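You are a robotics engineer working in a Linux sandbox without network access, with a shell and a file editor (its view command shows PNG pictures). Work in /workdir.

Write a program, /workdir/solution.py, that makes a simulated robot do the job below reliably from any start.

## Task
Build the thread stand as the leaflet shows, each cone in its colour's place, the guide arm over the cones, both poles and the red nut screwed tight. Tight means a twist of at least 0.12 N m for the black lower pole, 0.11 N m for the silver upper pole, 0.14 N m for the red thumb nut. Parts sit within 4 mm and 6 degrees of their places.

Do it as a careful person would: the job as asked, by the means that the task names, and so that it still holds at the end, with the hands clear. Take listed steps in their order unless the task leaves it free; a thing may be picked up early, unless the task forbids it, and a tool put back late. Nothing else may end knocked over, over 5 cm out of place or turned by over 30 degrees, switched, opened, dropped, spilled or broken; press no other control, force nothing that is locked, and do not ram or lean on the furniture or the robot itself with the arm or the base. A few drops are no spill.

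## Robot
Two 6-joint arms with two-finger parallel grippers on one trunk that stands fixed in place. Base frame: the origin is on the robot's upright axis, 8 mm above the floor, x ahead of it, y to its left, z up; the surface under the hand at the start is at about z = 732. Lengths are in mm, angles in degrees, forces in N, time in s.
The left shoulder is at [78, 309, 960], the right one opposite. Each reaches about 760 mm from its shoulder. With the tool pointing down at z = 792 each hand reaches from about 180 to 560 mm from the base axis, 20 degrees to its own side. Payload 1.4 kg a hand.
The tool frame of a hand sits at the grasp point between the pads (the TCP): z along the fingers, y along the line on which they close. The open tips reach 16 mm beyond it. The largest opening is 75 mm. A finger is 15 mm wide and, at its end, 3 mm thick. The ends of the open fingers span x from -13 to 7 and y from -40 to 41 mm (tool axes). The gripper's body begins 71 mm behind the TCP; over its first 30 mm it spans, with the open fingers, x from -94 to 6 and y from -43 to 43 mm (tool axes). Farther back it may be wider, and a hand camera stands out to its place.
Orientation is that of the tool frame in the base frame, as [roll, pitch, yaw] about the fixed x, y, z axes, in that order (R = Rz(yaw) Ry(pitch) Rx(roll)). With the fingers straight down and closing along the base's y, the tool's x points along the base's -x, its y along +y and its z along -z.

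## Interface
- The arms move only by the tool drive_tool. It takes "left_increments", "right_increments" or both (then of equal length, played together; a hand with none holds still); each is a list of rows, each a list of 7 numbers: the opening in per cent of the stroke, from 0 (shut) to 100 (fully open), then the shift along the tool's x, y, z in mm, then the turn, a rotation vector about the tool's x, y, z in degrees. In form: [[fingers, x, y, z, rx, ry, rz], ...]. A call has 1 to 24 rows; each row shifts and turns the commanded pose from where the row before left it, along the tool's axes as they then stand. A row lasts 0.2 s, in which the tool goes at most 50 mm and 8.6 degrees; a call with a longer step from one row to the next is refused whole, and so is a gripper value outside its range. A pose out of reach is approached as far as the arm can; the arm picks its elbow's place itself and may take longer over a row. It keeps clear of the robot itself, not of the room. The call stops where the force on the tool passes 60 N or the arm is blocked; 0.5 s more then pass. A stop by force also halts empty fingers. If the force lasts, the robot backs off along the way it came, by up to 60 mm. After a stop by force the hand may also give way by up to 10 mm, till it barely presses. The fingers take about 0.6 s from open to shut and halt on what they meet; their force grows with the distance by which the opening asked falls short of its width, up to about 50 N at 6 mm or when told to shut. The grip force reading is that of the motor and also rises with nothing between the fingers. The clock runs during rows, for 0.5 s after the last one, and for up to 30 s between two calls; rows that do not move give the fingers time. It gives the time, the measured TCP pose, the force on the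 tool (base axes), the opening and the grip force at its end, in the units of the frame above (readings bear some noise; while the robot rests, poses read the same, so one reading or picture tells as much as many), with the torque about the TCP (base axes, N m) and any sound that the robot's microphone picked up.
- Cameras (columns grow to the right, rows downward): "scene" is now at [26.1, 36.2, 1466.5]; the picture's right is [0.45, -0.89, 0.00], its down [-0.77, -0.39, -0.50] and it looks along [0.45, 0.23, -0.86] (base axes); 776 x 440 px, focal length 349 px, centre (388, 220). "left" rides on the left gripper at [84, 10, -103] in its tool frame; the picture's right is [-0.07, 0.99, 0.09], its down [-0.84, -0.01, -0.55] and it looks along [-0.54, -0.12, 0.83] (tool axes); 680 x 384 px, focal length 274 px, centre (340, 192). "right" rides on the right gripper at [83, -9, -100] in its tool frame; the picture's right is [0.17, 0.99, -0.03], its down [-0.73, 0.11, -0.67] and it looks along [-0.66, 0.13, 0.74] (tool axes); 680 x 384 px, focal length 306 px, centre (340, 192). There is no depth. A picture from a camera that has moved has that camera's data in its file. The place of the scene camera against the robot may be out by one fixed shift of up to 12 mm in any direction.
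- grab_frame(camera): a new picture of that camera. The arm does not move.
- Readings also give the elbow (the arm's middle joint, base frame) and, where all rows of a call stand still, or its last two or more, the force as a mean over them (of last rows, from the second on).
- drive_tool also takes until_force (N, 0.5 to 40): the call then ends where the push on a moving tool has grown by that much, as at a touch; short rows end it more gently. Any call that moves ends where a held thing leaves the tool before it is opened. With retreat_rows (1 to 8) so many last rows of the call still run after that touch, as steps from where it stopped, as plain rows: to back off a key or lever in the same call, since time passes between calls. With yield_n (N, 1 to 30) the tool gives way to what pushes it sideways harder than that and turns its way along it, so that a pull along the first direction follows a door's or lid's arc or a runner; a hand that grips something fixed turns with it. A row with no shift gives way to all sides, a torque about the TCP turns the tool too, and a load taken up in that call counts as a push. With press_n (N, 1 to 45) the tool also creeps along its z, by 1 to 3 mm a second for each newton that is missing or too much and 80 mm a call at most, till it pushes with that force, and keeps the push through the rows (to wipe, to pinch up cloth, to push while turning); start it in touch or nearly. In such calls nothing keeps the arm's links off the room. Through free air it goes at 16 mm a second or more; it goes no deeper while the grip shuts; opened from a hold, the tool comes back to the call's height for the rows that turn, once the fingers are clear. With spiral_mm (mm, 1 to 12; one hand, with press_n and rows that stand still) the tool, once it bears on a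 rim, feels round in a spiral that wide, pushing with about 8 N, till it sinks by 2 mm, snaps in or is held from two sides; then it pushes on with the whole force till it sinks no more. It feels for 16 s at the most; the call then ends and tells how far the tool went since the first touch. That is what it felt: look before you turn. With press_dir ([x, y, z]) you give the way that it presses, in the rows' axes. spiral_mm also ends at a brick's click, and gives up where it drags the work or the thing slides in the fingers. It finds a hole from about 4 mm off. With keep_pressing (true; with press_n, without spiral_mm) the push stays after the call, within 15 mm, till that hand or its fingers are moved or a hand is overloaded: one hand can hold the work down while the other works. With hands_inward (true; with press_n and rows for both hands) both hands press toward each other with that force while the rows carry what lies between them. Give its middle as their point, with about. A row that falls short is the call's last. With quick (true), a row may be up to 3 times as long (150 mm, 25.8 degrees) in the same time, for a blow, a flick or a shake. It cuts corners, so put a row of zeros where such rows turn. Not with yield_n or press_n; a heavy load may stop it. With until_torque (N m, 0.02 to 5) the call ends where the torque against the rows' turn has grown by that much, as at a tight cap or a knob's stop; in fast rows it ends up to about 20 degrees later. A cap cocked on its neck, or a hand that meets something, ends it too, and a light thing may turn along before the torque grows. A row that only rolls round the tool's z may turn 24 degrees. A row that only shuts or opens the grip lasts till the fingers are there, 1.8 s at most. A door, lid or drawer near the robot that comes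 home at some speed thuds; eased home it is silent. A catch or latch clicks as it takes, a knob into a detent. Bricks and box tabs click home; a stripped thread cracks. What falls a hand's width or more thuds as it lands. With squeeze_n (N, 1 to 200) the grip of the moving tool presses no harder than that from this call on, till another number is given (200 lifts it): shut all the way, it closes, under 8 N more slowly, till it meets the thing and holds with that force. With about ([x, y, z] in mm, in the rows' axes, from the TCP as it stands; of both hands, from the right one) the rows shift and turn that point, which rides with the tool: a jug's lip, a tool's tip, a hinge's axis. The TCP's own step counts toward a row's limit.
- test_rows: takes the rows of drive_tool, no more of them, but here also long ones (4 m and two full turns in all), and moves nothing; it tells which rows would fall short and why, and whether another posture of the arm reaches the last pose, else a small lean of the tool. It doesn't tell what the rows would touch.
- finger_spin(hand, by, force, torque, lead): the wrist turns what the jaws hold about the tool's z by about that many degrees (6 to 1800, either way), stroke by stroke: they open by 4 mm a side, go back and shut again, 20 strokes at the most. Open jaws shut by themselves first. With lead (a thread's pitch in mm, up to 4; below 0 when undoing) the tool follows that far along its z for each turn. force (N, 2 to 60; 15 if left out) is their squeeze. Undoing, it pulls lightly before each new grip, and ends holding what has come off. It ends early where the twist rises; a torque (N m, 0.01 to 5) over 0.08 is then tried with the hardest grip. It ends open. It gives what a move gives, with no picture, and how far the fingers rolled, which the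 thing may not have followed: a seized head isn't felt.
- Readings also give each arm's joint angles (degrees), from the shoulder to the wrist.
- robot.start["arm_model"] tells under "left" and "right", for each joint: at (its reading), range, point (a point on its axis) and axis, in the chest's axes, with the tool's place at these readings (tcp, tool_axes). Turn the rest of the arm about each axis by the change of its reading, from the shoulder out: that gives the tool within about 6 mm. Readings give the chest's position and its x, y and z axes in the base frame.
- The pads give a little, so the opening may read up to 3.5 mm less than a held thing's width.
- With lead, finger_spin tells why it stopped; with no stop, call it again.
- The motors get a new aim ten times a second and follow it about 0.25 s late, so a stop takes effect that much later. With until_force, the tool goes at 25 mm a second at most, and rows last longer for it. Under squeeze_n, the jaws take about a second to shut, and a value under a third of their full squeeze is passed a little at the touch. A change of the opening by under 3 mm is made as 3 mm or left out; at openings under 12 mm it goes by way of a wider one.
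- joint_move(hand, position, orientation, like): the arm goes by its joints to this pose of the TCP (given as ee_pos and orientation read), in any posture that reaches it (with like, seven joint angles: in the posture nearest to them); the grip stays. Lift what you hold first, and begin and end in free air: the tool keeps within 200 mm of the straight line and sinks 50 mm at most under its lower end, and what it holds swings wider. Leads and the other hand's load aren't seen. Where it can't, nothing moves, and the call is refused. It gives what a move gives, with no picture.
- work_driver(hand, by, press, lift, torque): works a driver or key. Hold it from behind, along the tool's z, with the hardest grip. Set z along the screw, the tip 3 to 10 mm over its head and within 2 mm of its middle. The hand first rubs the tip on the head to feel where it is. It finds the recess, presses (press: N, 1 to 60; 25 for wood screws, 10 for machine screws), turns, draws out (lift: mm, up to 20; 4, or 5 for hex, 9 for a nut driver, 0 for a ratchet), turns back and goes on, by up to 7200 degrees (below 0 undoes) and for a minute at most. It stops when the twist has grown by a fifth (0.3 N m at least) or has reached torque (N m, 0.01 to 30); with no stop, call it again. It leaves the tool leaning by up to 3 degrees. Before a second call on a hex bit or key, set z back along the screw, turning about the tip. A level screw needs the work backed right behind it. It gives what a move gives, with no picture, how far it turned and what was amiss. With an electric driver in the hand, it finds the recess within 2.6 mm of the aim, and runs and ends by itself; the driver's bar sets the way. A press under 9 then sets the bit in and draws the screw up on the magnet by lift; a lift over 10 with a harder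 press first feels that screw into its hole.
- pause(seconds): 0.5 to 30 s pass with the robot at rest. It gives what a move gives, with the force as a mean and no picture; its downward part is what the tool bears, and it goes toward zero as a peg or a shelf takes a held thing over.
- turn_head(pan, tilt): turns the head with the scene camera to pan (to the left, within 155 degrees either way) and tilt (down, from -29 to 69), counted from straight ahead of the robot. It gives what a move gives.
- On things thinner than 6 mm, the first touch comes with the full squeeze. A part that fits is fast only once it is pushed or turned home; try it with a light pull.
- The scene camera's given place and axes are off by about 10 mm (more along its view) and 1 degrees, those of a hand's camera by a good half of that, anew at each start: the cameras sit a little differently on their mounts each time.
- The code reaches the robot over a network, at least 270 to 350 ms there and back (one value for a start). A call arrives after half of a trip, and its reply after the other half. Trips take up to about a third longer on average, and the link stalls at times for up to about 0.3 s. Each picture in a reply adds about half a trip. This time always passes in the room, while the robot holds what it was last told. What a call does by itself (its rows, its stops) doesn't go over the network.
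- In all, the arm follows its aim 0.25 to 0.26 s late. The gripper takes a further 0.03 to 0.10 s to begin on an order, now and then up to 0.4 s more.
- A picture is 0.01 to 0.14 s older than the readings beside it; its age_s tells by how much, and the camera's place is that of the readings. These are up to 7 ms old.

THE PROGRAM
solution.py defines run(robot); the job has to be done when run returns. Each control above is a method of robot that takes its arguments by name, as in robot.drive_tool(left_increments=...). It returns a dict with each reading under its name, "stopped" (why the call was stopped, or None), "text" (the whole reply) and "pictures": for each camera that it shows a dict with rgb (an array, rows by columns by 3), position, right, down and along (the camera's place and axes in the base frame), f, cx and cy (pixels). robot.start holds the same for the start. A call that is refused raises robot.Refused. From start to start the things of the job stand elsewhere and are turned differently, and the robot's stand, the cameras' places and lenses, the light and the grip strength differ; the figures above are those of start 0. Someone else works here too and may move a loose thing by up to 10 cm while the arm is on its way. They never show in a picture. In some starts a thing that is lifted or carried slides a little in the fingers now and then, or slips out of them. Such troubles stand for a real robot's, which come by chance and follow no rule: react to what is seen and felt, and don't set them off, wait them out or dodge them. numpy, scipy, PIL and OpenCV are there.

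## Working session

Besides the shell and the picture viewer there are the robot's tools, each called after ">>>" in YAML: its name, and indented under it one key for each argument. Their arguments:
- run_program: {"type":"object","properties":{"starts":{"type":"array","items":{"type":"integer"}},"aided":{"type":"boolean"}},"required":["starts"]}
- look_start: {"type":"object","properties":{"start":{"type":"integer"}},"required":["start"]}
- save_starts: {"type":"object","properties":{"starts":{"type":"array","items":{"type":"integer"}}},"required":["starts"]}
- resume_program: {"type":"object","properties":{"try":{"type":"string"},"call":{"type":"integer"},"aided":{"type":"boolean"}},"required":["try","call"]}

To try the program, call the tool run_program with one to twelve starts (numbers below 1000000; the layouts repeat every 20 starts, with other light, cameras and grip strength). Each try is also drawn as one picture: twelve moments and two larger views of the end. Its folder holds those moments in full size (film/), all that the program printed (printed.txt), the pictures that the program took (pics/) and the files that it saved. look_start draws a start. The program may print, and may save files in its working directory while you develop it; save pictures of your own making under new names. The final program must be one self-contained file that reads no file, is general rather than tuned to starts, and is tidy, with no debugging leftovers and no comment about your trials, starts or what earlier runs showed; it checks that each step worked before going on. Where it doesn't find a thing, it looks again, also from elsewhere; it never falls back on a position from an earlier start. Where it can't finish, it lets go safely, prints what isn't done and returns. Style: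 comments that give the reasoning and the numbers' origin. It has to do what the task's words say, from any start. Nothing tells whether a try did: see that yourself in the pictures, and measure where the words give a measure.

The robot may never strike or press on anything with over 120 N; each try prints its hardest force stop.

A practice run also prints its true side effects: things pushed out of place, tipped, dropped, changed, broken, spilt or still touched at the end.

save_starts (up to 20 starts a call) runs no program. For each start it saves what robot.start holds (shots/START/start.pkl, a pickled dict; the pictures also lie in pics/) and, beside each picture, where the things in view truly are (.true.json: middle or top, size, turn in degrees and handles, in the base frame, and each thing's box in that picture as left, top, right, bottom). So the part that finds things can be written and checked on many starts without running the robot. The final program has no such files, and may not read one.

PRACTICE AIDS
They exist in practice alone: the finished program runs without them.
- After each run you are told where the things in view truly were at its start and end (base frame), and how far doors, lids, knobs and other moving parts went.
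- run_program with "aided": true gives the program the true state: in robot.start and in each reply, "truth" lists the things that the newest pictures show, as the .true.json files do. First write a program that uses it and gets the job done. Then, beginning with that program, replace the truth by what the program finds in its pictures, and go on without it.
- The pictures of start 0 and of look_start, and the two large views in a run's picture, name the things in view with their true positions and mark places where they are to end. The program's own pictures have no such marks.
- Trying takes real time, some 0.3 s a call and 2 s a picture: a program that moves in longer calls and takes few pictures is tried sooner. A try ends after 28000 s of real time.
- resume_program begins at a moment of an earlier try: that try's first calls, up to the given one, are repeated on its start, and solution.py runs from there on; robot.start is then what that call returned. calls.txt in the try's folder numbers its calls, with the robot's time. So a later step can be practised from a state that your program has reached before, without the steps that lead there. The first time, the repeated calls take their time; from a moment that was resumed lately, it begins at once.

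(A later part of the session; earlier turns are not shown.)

```bash
cd /workdir && wc -l src/*.py && cat build.sh && cat src/i_skills.py
```

```text
   164 src/a_geom.py
   166 src/b_shapes.py
   325 src/c_kin.py
   328 src/d_world.py
   438 src/e_find.py
   224 src/f_motion.py
   186 src/g_look.py
   211 src/h_plan.py
   381 src/i_skills.py
   219 src/j_main.py
  2642 total
#!/bin/bash
# build.sh: the self-contained solution, without the practice log lines
cd /workdir; cat src/[a-y]_*.py > core.py; grep -vE '^\s*(debug|trace)\(' core.py > solution.py; python3 -c "import solution"; python3 -m pyflakes solution.py 2>/dev/null; awk 'length>120' solution.py; wc -l solution.py


# ----------------------------------------------------------------------------
# Taking, setting down, inserting and screwing.
# ----------------------------------------------------------------------------
def check_hold(rig, hand):
    """The pads give, so the opening reads up to 3.5 mm less than the part's width."""
    thing = rig.world.held(hand)
    if thing and rig.arms[hand].gap < GRIPS[thing.kind].width * 0.8 - 3.5:
        thing.put(rig.world.table, pose(p=level(thing.pose()[:3, 3])), np.zeros(6))
        rig.world.miss(thing)
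        raise Trouble("the %s slipped out of the fingers" % thing.kind)


def reach_for(rig, hand, thing, tool):
    """Bring the open fingers round a part, looking at it on the way. tool() is the pose for it."""
    world, gap, planned = rig.world, GRIPS[thing.kind].gap, tool()
    rig.park(OTHER[hand])
    rig.fingers(hand, gap)
    if not thing.built:
        look_at(rig, hand, thing, 30, 260)
    for attempt in range(4):
        if thing not in world.things or apart(planned, tool())[0] > 20:
            raise Trouble("the %s is no longer where it was" % thing.kind)
        aim = backed_off(tool())
        rig.go(hand, aim)
        view = rig.look(hand)
        if thing not in view.found and not attempt:
            if not confirm(rig, hand, thing) and thing in world.things and thing.parent is world.table:
                world.dismiss(thing)
        elif thing in world.things and apart(aim, backed_off(tool()))[0] < 4:
            break
    if thing not in world.things or Room(world, hand, [thing], True).along([backed_off(tool()), tool()], gap) < 1:
        raise Trouble("the way to the %s isn't free" % thing.kind)
    if rig.line(hand, between(backed_off(tool()), tool(), 0.3), tool(), step=8):
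        raise Trouble("the hand met something beside the %s" % thing.kind)
    rig.look(hand)
    if thing not in world.things:
        raise Trouble("the %s is no longer where it was" % thing.kind)
    rig.settle(hand, tool(), 0.8, 0.9)


def grasp(rig, hand, thing):
    """Shut slowly at first; at full speed, the pad that arrives first flicks a light part aside."""
    grip = GRIPS[thing.kind]
    rig.fingers(hand, 0, squeeze_n=6)
    if grip.width < 12:     # so nearly shut, the gripper takes up a new squeeze only by way of a wider opening
        rig.fingers(hand, 12, squeeze_n=grip.squeeze)
    rig.fingers(hand, 0, squeeze_n=grip.squeeze)


def take(rig, thing, carry):
    hold, grip = carry.hold, GRIPS[thing.kind]
    hand, arm, yaw = hold.hand, rig.arms[hold.hand], carry.source.ways[hold][1]

    def tool():
        stance = min(stances(thing.pose(), arm.root), key=lambda stance: abs(wrap(stance[0] - yaw)))
        return hold.tool(thing, thing.pose(), *stance)

    reach_for(rig, hand, thing, tool)
    grasp(rig, hand, thing)
    # The pads centre the part between them, and may square one that leans.
    local = inv(arm.pose()) @ thing.pose()
    askew = swing(local[:3, 2], local[:3, 2] * (1, 0, 1)) * (tilt_of(thing.pose()) > 5)
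    local = turned(local, askew / 2, Z * (15 - hold.bite))
    local[1, 3] -= apply(local, (thing.axis + Z * hold.height) * thing.scale())[1]
    thing.put(arm, local, np.zeros(6))
    thing.loosen(thing.doubt(Z * 8, (0.5, 0.2, 0.5), np.add((0.6, 1.0, 0.6), norm(askew) / 2)))
    if abs(carry.source.ways[hold][2]) > FALLEN:
        thing.loosen(thing.leeway())
    rig.holds[hand] = hold
    check_hold(rig, hand)
    stopped = rig.line(hand, shifted(arm.pose(), Z * grip.lift), step=7)
    check_hold(rig, hand)
    if stopped:
        raise Trouble("the %s doesn't come free" % thing.kind)


def over(thing, T, yaw, lean=0.0):
    """The tool pose that brings a held part to T. A round part may head any way, so the hand heads to yaw."""
    local = thing.relative()
    axis = local[:3, 2]
    across = unit(Y - axis * axis[1])
    R = turn(Z * yaw) @ turn(Y * lean) @ np.array([np.cross(across, axis), across, axis])
    if thing.kind == "guide arm":
        R = turn(Z * (heading(T[:3, 0]) - heading(R @ local[:3, 0]))) @ R
    mouth = thing.axis * thing.scale()
    return pose(R, apply(T, mouth) - R @ apply(local, mouth))


def let_go(rig, hand, parent, T):
    """Open the fingers and draw back; the part stays on parent, about at T."""
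    thing = rig.world.held(hand)
    rig.relax(hand)
    rig.fingers(hand, GRIPS[thing.kind].gap)
    thing.put(parent, inv(parent.pose()) @ T, lying(0, thing.kind in CARRIERS or on_its_side(T)))
    thing.loosen(thing.leeway())
    withdraw(rig, hand)


def withdraw(rig, hand):
    rig.line(hand, backed_off(rig.arms[hand].pose()), step=8)


def set_down(rig, hand, stop):
    """Put the held part on the table."""
    world, thing = rig.world, rig.world.held(hand)

    def aim(up):
        T = over(thing, stop.pose, *stop.ways[rig.holds[hand]][1:])
        lowest = apply(T, [*apply(thing.relative(), thing.shape.cloud * thing.scale()), *TIP_CORNERS])[:, 2].min()
        return shifted(T, Z * (world.table_z() + up - lowest))

    rig.go(hand, aim(25))
    rig.look(hand)
    rig.line(hand, aim(5), step=6)
    rig.settle(hand, aim(4), 2, 2)
    rig.line(hand, aim(-2.5), step=2, touching=True)
    check_hold(rig, hand)
    let_go(rig, hand, world.table, stop.pose)
    rig.look(hand)


ENTERED = 3.6       # mm; a part that is caught on the rim seems to sink by up to 3 mm, as the arm bends


def insert(rig, hand, seat, yaw):
    """Line the held part up over its seat, and lower it until it rests there. Returns the cameras that see it."""
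    world, arm, thing = rig.world, rig.arms[hand], rig.world.held(hand)

    def aim(sunk, aside=0.0):
        return shifted(over(thing, seat.pose(thing, sunk), yaw), aside)

    def sunk():
        return (seat.entry() - thing.point(thing.axis))[2]

    def lower(to, aside, step):
        rig.line(hand, aim(to, aside), step=step, touching=True, until_force=22)
        trace(rig, hand, "lower %.0f" % to, thing, seat)

    def stir(to, aside):
        """Circle and rock while pushing; that finds a mouth close by and frees a part that is cocked in it.
        A blocked hand creeps forward by about as much as it lacks in depth, so the aim swings back by that.
        It ends turning clockwise, so as not to undo a thread that has taken."""
        T, back = aim(to, aside), ahead * np.clip(to - sunk(), 0, 5)
        rig.line(hand, *[shifted(turned(T, Z * -4 * np.sin(a * RAD), seat.entry()),
                                 turn(Z * a) @ X * 1.7 - back * np.sin(a * RAD / 6))
                         for a in range(0, 1080, 60)], shifted(T, -back / 4), step=3.5, touching=True)
        trace(rig, hand, "stir %.0f" % to, thing, seat)

    def enter(attempt):
        """A part that lands on the rim skates forward as the wrist bends, so aim short of the hole.
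        Later attempts go round that aim, in case the pictures are a little off."""
        aside = -ahead * (1.1 if attempt or thing.kind == "eyelet" else 0.6)
        aside += 0.45 * np.sqrt(max(attempt - 1, 0)) * turn(Z * 137.5 * attempt) @ ahead
        rig.line(hand, aim(-5, aside), step=5, until_force=22)
        rig.look(hand)
        rig.settle(hand, aim(-3, aside), 0.6)
        trace(rig, hand, "hover", thing, seat)
        lower(min(seat.free + 3, 6), aside, 2)
        if sunk() < ENTERED:
            stir(min(seat.free + 3, 6), aside)

    def push_home():
        """It follows a leaning spindle, which is where it should be at the bottom."""
        aside = level(seat.on.point(seat.at - Z * seat.free) - seat.entry())
        if seat.free > 25 and sunk() < seat.free - 12:
            lower(seat.free - 12, aside, 5)
            if sunk() > seat.free - 18:
                rig.aims.pop(hand, None)        # what it lacks here is sag, not pressure
        if sunk() > seat.free - 18:
            lower(seat.free + 3.5, aside - ahead, 3)
        if sunk() < seat.free - 1:
            stir(min(seat.free + 3.5, sunk() + 8), aside)

    def beside():
        return norm(level(seat.entry() - thing.point(thing.axis)))

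    def thread_holds():
        """A light pull tells whether the thread has taken; a long one would tip the stand."""
        before = sunk()
        rig.line(hand, shifted(arm.pose(), Z * 8), step=2, touching=True)
        look()
        trace(rig, hand, "pulled", thing, seat)
        holds = sunk() > max(before - 2, seat.free - 3) and beside() < 3
        rig.relax(hand)
        return holds

    def look():
        check_hold(rig, hand)
        return [t for camera in cameras for t in rig.look(camera).found]

    def across(y, p, d):
        return abs(abs(wrap(y - yaw)) - 90) / 2 + abs(p - 25) / 2 + d / 4

    rig.go(hand, aim(-18))
    if seat.on.kind == "spindle":
        seat.on.loosen(0.5 * seat.on.leeway()[:, 3:])       # it rocks in its hole
    # The hand's own camera can't tell how far out the part is; the other one, from the side, can.
    way = [body for T in (aim(seat.free), aim(seat.free / 2), backed_off(aim(seat.free)))
           for body in world.arm_bodies(hand, arm.solve(T), STROKE)]
    cameras, ahead, held = [hand], turn(Z * yaw) @ X, thing.relative()
    if thing.kind not in CONES and watch(rig, OTHER[hand], seat.entry() + Z * 2, across, way):
        cameras.append(OTHER[hand])
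    stuck = False
    for attempt in range(10):
        if seat.on not in look() and seat.on.kind in CARRIERS and seat.on not in rig.look("scene").found:
            raise Trouble("the %s isn't where it was" % seat.on.kind)
        if apart(held, thing.relative())[1] > 18 and not stuck:
            raise Trouble("the %s has turned in the fingers" % thing.kind)
        if stuck:
            stir(min(seat.free + 3.5, sunk() + 6), 0)
        else:
            enter(attempt)
        if seat.free > 5 and sunk() > ENTERED:
            push_home()
        rig.relax(hand)
        if seat.on.kind == "guide arm":
            seat.on.loosen(0.1 * seat.on.leeway()[:, 5:])       # the poles twist a little under a push
        look()
        trace(rig, hand, "rest", thing, seat)
        # The nut hardly sinks, but the stud's chamfer centres it.
        short = 2.2 if thing.kind == "nut" and beside() < 1 else np.clip(0.6 * seat.free, 1.3, 3)
        near = beside() < np.clip(0.8 * seat.free, 2, 9)
        if near and -short < sunk() - seat.free < 2.5 + 0.1 * seat.free:
            return cameras
        if thing.kind in THREADS and sunk() > seat.free - 3 and thread_holds():
            return cameras
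        # One that sticks part way in is cocked; the new pictures tell how to straighten it.
        stuck = near and 2.2 < sunk() < seat.free and attempt % 3 < 2
        if not stuck or attempt == 9:
            rig.line(hand, shifted(arm.pose(), Z * (max(sunk(), 0) + 9)), step=5)
        if attempt % 2:
            thing.loosen(thing.leeway())        # it may have slid in the fingers
    raise Trouble("the %s doesn't find its seat" % thing.kind)


def leave(rig, hand, seat, cameras):
    """Let go of a part in its seat, and see that it stays there."""
    world, thing = rig.world, rig.world.held(hand)
    T = seat.pose(thing, seat.free)
    thing.built = True
    let_go(rig, hand, seat.on.root(), T)
    if seat.free > 10:      # it went down so far on its pin that it can't have come off
        rig.look(hand)
        trace(rig, hand, "left", thing, seat)
        return
    thing.loosen(lying(1.5, height=1))
    seen = [thing in rig.look(camera).found for camera in cameras]
    trace(rig, hand, "left", thing, seat)
    if not any(seen) and not confirm(rig, hand, thing):
        world.forget(thing)
        raise Trouble("the %s doesn't show in its seat" % thing.kind)
    off = norm((thing.pose() - seat.pose(thing, seat.free))[:3, 3] * (1, 1, thing.kind not in THREADS))
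    if off > max(2.8, seat.free - 1):
        thing.built = False
        raise Trouble("the %s sits beside its seat" % thing.kind)


def twist(rig, hand, thing, by, down=0.0, **options):
    """Turn the hand clockwise about a part's axis. Returns the torque against it at the end, in N m."""
    T, about, count = shifted(rig.arms[hand].pose(), -Z * down), thing.pose()[:3, 3], int(abs(by) / 7) + 1
    rig.line(hand, *[turned(T, -Z * by * (i + 1) / count, about) for i in range(count)], touching=down > 0, **options)
    lever = rig.arms[hand].pose()[:3, 3] - about
    return rig.reply[hand + "_ft_torque"][2] + np.cross(lever / 1000, rig.reply[hand + "_force"])[2]


LEAD = 1.25         # mm a turn: the studs are M8
TIGHT = 0.2         # N m beyond the arm's friction: the task's 0.11 to 0.14, and room for the reading's error
DRAG = 0.8          # degrees by which tightening the nut takes the guide arm along


def screw(rig, thing, seat, short=-np.inf):
    """Turn a part that sits on its thread until it is down and tight, or only until it is short mm from that."""
    grip, strokes = GRIPS[thing.kind], plan_strokes(rig.world, thing)
    if strokes is None:
        raise Trouble("no hand can turn the %s" % thing.kind)
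    hold, first, last = strokes
    hand, arm, friction = hold.hand, rig.arms[hold.hand], seat.friction
    debug("strokes", strokes)

    def tool():
        return hold.tool(thing, thing.pose(), first)

    def left_to_go():
        return seat.depth - (seat.entry() - thing.pose()[:3, 3])[2]

    def regrip(sunk):
        rig.relax(hand)
        rig.fingers(hand, grip.width + 13)
        twist(rig, hand, thing, wrap(yaw_of(arm.pose()) - first))
        thing.local = shifted(thing.local, -Z * np.clip(left_to_go(), 0, sunk))
        thing.loosen(lying(0, height=0.3))
        rig.look(hand)
        rig.settle(hand, tool(), 1.2, 1.6)

    def tighten():
        """A stop on torque lets the arm spring back, which can undo the thread. So end with
        small steps that only go forward; the pads slip before anything can strip."""
        twists = []
        while len(twists) < 8 and (len(twists) < 2 or min(twists[-2:]) < 1.4 * TIGHT):
            twists.append(twist(rig, hand, thing, 5) - np.median(friction))
        debug(" final", np.array(twists), left_to_go(), np.median(friction))
        return sorted(twists[-4:])[-2] > TIGHT

    reach_for(rig, hand, thing, tool)
    lead, squeeze, stalls, idle, slips = LEAD * (first - last) / 360, grip.squeeze, 2 * thing.tight, 0, 0
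    for stroke in range(int((max(left_to_go(), 0) + 6) / lead) + 12):
        if left_to_go() < short:
            break
        if not stroke:
            grasp(rig, hand, thing)
        if rig.fingers(hand, 0, squeeze_n=squeeze) < 0.8 * grip.width - 3.5:
            raise Trouble("the %s isn't between the fingers" % thing.kind)
        if (stalls > 1 or idle > 3) and left_to_go() < 2:
            # Poor pads slip on a thin pole before the reading is sure. The nut is twice as wide,
            # and the twist that it is given later passes through both poles.
            slips += 1
            if tighten() or (slips > 3 and thing.kind != "nut" and left_to_go() < 1):
                thing.tight = True
                thing.put(thing.parent, inv(thing.parent.pose()) @ seat.pose(thing, seat.depth), lying(0.2, 0, 0.3, 0.2))
                break
            squeeze, stalls, idle = min(squeeze + 9, HARD), 1, 2
            regrip(0)
            continue
        # A light push lets the thread take.
        torque = twist(rig, hand, thing, first - last, 3.0 * (stroke < 2 and left_to_go() > 2), until_torque=0.25)
        stalls = stalls + 1 if rig.reply["stopped"] or torque > np.median(friction) + TIGHT else 0
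        debug(" stroke", stroke, "%.2f %.1f" % (torque, left_to_go()), thing.match, rig.reply["stopped"])
        idle += left_to_go() < 0.1
        if not stalls and left_to_go() > 1:
            friction.append(torque)
        regrip(lead)
    else:
        raise Trouble("the %s doesn't get tight" % thing.kind)
    rig.fingers(hand, grip.gap)
    withdraw(rig, hand)


def skew(rig, guide):
    """How far the guide arm's bar is turned from the row of cones. That shows best from above, to the head."""
    for hand in HANDS:
        rig.park(hand)
    guide.parent.loosen(lying(0, 0.3, 0))
    for swing_by in (1, 4):
        guide.loosen(swing_by * guide.leeway()[:, 5:])
        guide.steady = False
        if guide in overlook(rig).found or confirm(rig, nearest_hand(guide.pose()[:3, 3]), guide):
            return wrap(heading(guide.relative()[:3, 0]))
    raise Trouble("the guide arm doesn't show over the cones")


def square(rig, guide):
    """The guide arm swings freely until the nut is tight. If it stands askew, shut the fingers
    lightly where its bar or its spoke should be. At its ends, a degree makes 2 mm."""
    world = rig.world
    for allowed in (0.7, 0.9, 1.1, 1.3, 1.5, 3):
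        off = skew(rig, guide) - DRAG
        debug(" skew", off + DRAG)
        if abs(off) < allowed:
            return
        confirm(rig, nearest_hand(guide.pose()[:3, 3]), guide)
        T = turned(guide.pose(), -Z * np.clip(off, -15, 15), guide.point(guide.axis))
        rooms = {hand: Room(world, hand, close_work=True) for hand in HANDS}
        pinches = [(hand, tool_at(apply(T, at), heading(T[:3, 0]) + spin + back, pitch, 6))
                   for at, spin in (((0, -8, 2), 90), ((-70, -36.8, 2), 0), ((70, -36.8, 2), 0))
                   for hand, back, pitch in itertools.product(HANDS, (0, 180), (24, 36, 48))]
        costs = [access_cost(rooms[hand], tool, STROKE, 10) for hand, tool in pinches]
        if min(costs) == np.inf:
            continue
        hand, tool = pinches[np.argmin(costs)]
        rig.park(OTHER[hand])
        rig.fingers(hand, STROKE)
        rig.go(hand, backed_off(tool))
        rig.line(hand, tool, step=8)
        rig.look(hand)
        rig.settle(hand, tool, 0.5)
        for opening in (55, 40, 28, 0, 45):
            rig.fingers(hand, opening, squeeze_n=6)
        withdraw(rig, hand)
    raise Trouble("the guide arm stays askew")
```

```bash
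cd /workdir && cat src/j_main.py
```

```text
# ----------------------------------------------------------------------------
# The job.
# ----------------------------------------------------------------------------
def clear_hands(rig, at_any_rate=False):
    """Get both arms free of the work, put down what they still hold, and park them. A spindle that
    can't be laid flat stays in the hand, unless it has to go; then it is left to sink from a slant."""
    world = rig.world
    for hand in sorted(HANDS, key=lambda hand: world.held(hand) is not None):
        arm = rig.arms[hand]
        with suppress(Trouble):
            check_hold(rig, hand)
        rig.relax(hand)
        thing = world.held(hand)
        if thing is None and rig.opening[hand] == 0:
            rig.fingers(hand, min(STROKE, arm.gap + 15))
        room, T = Room(world, hand), arm.pose()
        if room.around(arm.q) < 10:
            ways = [shifted(T, Z * up) for up in (30, 60, 110)] + [backed_off(T)] * (thing is None)
            with suppress(Trouble):
                rig.line(hand, max(ways, key=lambda way: room.along([between(T, way, 0.8), way], enough=20)), step=8)
        for tilt in rests(thing) + [75, 60, 45] * (at_any_rate and thing.kind == "spindle") if thing else ():
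            if world.held(hand):
                for stop in sorted(table_stops(world, thing, [tilt], [rig.holds[hand]]), key=lambda stop: stop.cost):
                    with suppress(NoWay):
                        if stop.ways and world.held(hand):
                            set_down(rig, hand, stop)
        with suppress(NoWay):
            rig.park(hand)


def persist(rig, step, *arguments, tries=8):
    """Do a step; after trouble, get clear, look again and repeat it."""
    for done in range(1, tries + 1):
        try:
            return step(rig, *arguments)
        except Trouble as trouble:
            if done == tries:
                raise
            print("Trying again:", trouble)
            with suppress(Trouble):
                clear_hands(rig, done > 1)
            overlook(rig)


def set_aside(rig, thing, reserved=()):
    """Move a loose part to a free place on the table."""
    source = Stop(rig.world, thing, thing.pose(), 30)
    stops = table_stops(rig.world, thing, rests(thing), reserved=reserved)
    carry = min((easiest_carry(source, stop) for stop in stops), key=lambda carry: carry.cost, default=None)
    if carry is None or carry.hold is None:
        raise Trouble("no hand can set the %s aside" % thing.kind)
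    debug("aside", thing.kind, thing.pose()[:3, 3], carry.hold, carry.target.pose[:3, 2:].T)
    take(rig, thing, carry)
    set_down(rig, carry.hold.hand, carry.target)


def unload(rig, carrier):
    """Move what lies on the guide arm or the foot to the table."""
    for thing in loose_parts(rig.world):
        if thing in rig.world.things and thing.kind not in CARRIERS:
            if carrier.shape.distance(apply(inv(carrier.pose()), thing.point(thing.shape.cloud))).min() < 2:
                set_aside(rig, thing)


FARTHEST_STUD = 600     # mm from a shoulder; by the arm's model, the top of the stand is out of reach beyond 630
FOOT_LEEWAY = 38        # mm that the foot may be slid: well inside the 5 cm that the task allows


def draw_foot_closer(rig, origin):
    """Slide a foot that stands too far away toward the nearer arm, by its boss."""
    world, foot = rig.world, rig.world.one("foot")
    T = foot.pose()
    root = rig.arms[nearest_hand(foot.point(foot.axis))].frames()[0, :3, 3]
    away = level(foot.point(foot.axis) - root)
    others = np.vstack([t.point(t.shape.cloud) for t in world.things if t is not foot])
    shifts = [np.zeros(3)] + [shift for length in (14, 21, 29, FOOT_LEEWAY - 2) for shift in ring(length, 0, 24)
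                              if norm(level(T[:3, 3] + shift - origin)) < FOOT_LEEWAY
                              and foot.shape.distance(apply(inv(shifted(T, shift)), others) / foot.scale()).min() > 10]
    shift = min(shifts, key=lambda shift: norm(away + shift))
    if norm(away) < FARTHEST_STUD or norm(away + shift) > norm(away) - 12:
        return
    carry = easiest_carry(Stop(world, foot, T, 0), Stop(world, foot, shifted(T, shift), 0))
    if carry.hold:
        hand, arm = carry.hold.hand, rig.arms[carry.hold.hand]
        debug("draw", norm(away), shift, carry.hold)
        take(rig, foot, carry)
        goal = shifted(arm.pose(), shift)
        rig.line(hand, goal, step=3, touching=True)
        # It takes about 10 N, for which the soft arm has to aim a centimetre farther.
        lag = level(goal[:3, 3] - arm.pose()[:3, 3])
        rig.line(hand, shifted(goal, unit(lag) * min(norm(lag), 14)), step=2, touching=True)
        let_go(rig, hand, world.table, shifted(T, level(foot.pose()[:3, 3] - T[:3, 3])))
        rig.park(hand)
        overlook(rig)
        if not confirm(rig, hand, foot):
            raise Trouble("the foot doesn't show where it was slid to")
        debug("drawn", foot.pose()[:3, 3] - T[:3, 3], apart(T, foot.pose()))


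def stand_before(foot, kind):
    """The bodies of the stand as far as it may be built when a part of this kind is fetched."""
    upper = BOSS_TOP + LOWER_SHOULDER
    stages = [("lower pole", [FOOT_STUD], BOSS_TOP), ("spindle", FOOT_HOLES, SPINDLE_REST),
              ("dish", FOOT_HOLES, FOOT_TOP), (CONES[0], FOOT_HOLES, CONE_REST), ("upper pole", [FOOT_STUD], upper),
              ("guide arm", [np.subtract(FOOT_STUD, GUIDE_HUB)], upper + UPPER_SHOULDER)]
    count = {"lower pole": 0, "spindle": 2, "dish": 3, "centre": 3, "guide arm": 5, "nut": 6, "eyelet": 6}.get(kind, 4)
    return [(SHAPES[part], pose(foot.pose()[:3, :3], foot.point((*at, z))), foot.scale())
            for part, places, z in stages[:count] for at in places]


def clear_site(rig):
    """Bring forward the parts that the growing stand would shut in."""
    world, foot = rig.world, rig.world.one("foot")
    unload(rig, foot)
    for thing in loose_parts(world):
        if thing in world.things and norm(thing.point(thing.axis) - foot.point(foot.axis)) < 260:
            stand = stand_before(foot, thing.kind)
            later = Stop(world, thing, thing.pose(), 30, reserved=stand).cost
            if later > 45 and later > Stop(world, thing, thing.pose(), 30).cost + 35:
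                set_aside(rig, thing, stand)


def fit_part(rig, seat):
    """Bring a loose part of the right kind to a seat. Returns it."""
    world, kind = rig.world, seat.kind
    overlook(rig)
    for _ in range(6):
        if not look_for(rig, kind, 1 + sum(t.built for t in world.all(kind))):
            raise Trouble("no loose %s can be found" % kind)
        loose = [t for t in world.all(kind) if not t.built]
        if kind == "guide arm":
            unload(rig, loose[0])
        goal = Stop(world, loose[0], seat.pose(loose[0], seat.free), seat.free + 18)
        hand = next((hand for hand in HANDS if world.held(hand) in loose), None)
        if hand is None:
            loose.sort(key=lambda thing: plan_carry(world, thing, goal, False).cost if len(loose) > 1 else 0)
            plans = ((thing, plan_carry(world, thing, goal)) for thing in loose)
            thing, carry = next(((thing, carry) for thing, carry in plans if carry.cost < np.inf), (None, None))
            if carry is None:
                raise Trouble("no hand can bring a %s to its seat" % kind)
            debug(kind, thing.pose()[:3, 3], "%.0f" % carry.cost, carry.hold, carry.target is goal or carry.target.pose[:3, 2:].T)
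            hand = carry.hold.hand
            take(rig, thing, carry)
            if carry.target is not goal:
                set_down(rig, hand, carry.target)
                continue
        if rig.holds[hand] not in goal.ways:
            raise Trouble("the seat of the %s is out of reach" % kind)
        thing = world.held(hand)
        leave(rig, hand, seat, insert(rig, hand, seat, goal.ways[rig.holds[hand]][1]))
        return thing
    raise Trouble("the %s doesn't get to its seat" % kind)


def fit_row(rig, seats):
    """Fill three seats, the farthest first, so that no hand has to reach over a finished one."""
    far = sorted(seats, key=lambda seat: -min(norm(seat.entry() - root) for root in ROOTS.values()))
    parts = {seat: persist(rig, fit_part, seat) for seat in far}
    return [parts[seat] for seat in seats]


def on_spindles(kinds, spindles, rest):
    """Seats on the spindles for parts that come to rest so high over the foot's underside."""
    return [Seat(kind, spindle, Z * SPINDLE_LENGTH, SPINDLE_LENGTH + SPINDLE_REST - rest)
            for kind, spindle in zip(kinds, spindles)]


STEPS = ("finding the kit", "the lower pole", "the spindles", "the dishes", "the centres", "the cones",
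         "the upper pole", "the guide arm", "the nut", "the eyelets")


def build(rig):
    """The leaflet's steps in its order; yields after each of STEPS."""
    cones = persist(rig, survey, tries=3)
    foot = rig.world.one("foot")
    for origin in [foot.pose()[:3, 3]] * 2:       # twice, as the pads may slip off the tapered boss
        persist(rig, draw_foot_closer, origin, tries=3)
    persist(rig, clear_site, tries=4)
    yield
    seat = Seat("lower pole", foot, (*FOOT_STUD, STUD_TOP), *THREADS["lower pole"])
    lower = persist(rig, fit_part, seat)
    persist(rig, screw, lower, seat, tries=3)
    yield
    spindles = fit_row(rig, [Seat("spindle", foot, (*at, FOOT_TOP), FOOT_TOP - SPINDLE_REST) for at in FOOT_HOLES])
    yield
    for kinds, rest in ((["dish"] * 3, FOOT_TOP), (["centre"] * 3, CENTRE_REST), (cones, CONE_REST)):
        fit_row(rig, on_spindles(kinds, spindles, rest))
        yield
    seat = Seat("upper pole", lower, Z * LOWER_TOP, *THREADS["upper pole"])
    upper = persist(rig, fit_part, seat)
    persist(rig, screw, upper, seat, tries=3)
    yield
    guide = persist(rig, fit_part, Seat("guide arm", upper, Z * UPPER_TOP, UPPER_TOP - UPPER_SHOULDER))
    yield
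    seat = Seat("nut", upper, Z * UPPER_TOP, *THREADS["nut"])
    nut = persist(rig, fit_part, seat)
    persist(rig, screw, nut, seat, 1.5, tries=3)
    persist(rig, square, guide, tries=3)
    persist(rig, screw, nut, seat, tries=3)
    yield
    persist(rig, skew, guide, tries=2)
    fit_row(rig, [Seat("eyelet", guide, (*at, GUIDE_TOP), EYELET_STEM) for at in GUIDE_HOLES])
    # A push at the bar's end can ease the threads below it. A twist of the nut passes through all three.
    persist(rig, screw, nut, seat, tries=3)
    yield


def run(robot):
    rig, done = Rig(robot), 0
    try:
        for _ in build(rig):
            done += 1
        print("The thread stand is built.")
    except Exception as error:      # whatever it is, the hands have to be got clear
        print("Stopped: %s. Not done: %s." % (error, ", ".join(STEPS[done:])))
    with suppress(Trouble):
        clear_hands(rig, True)
```

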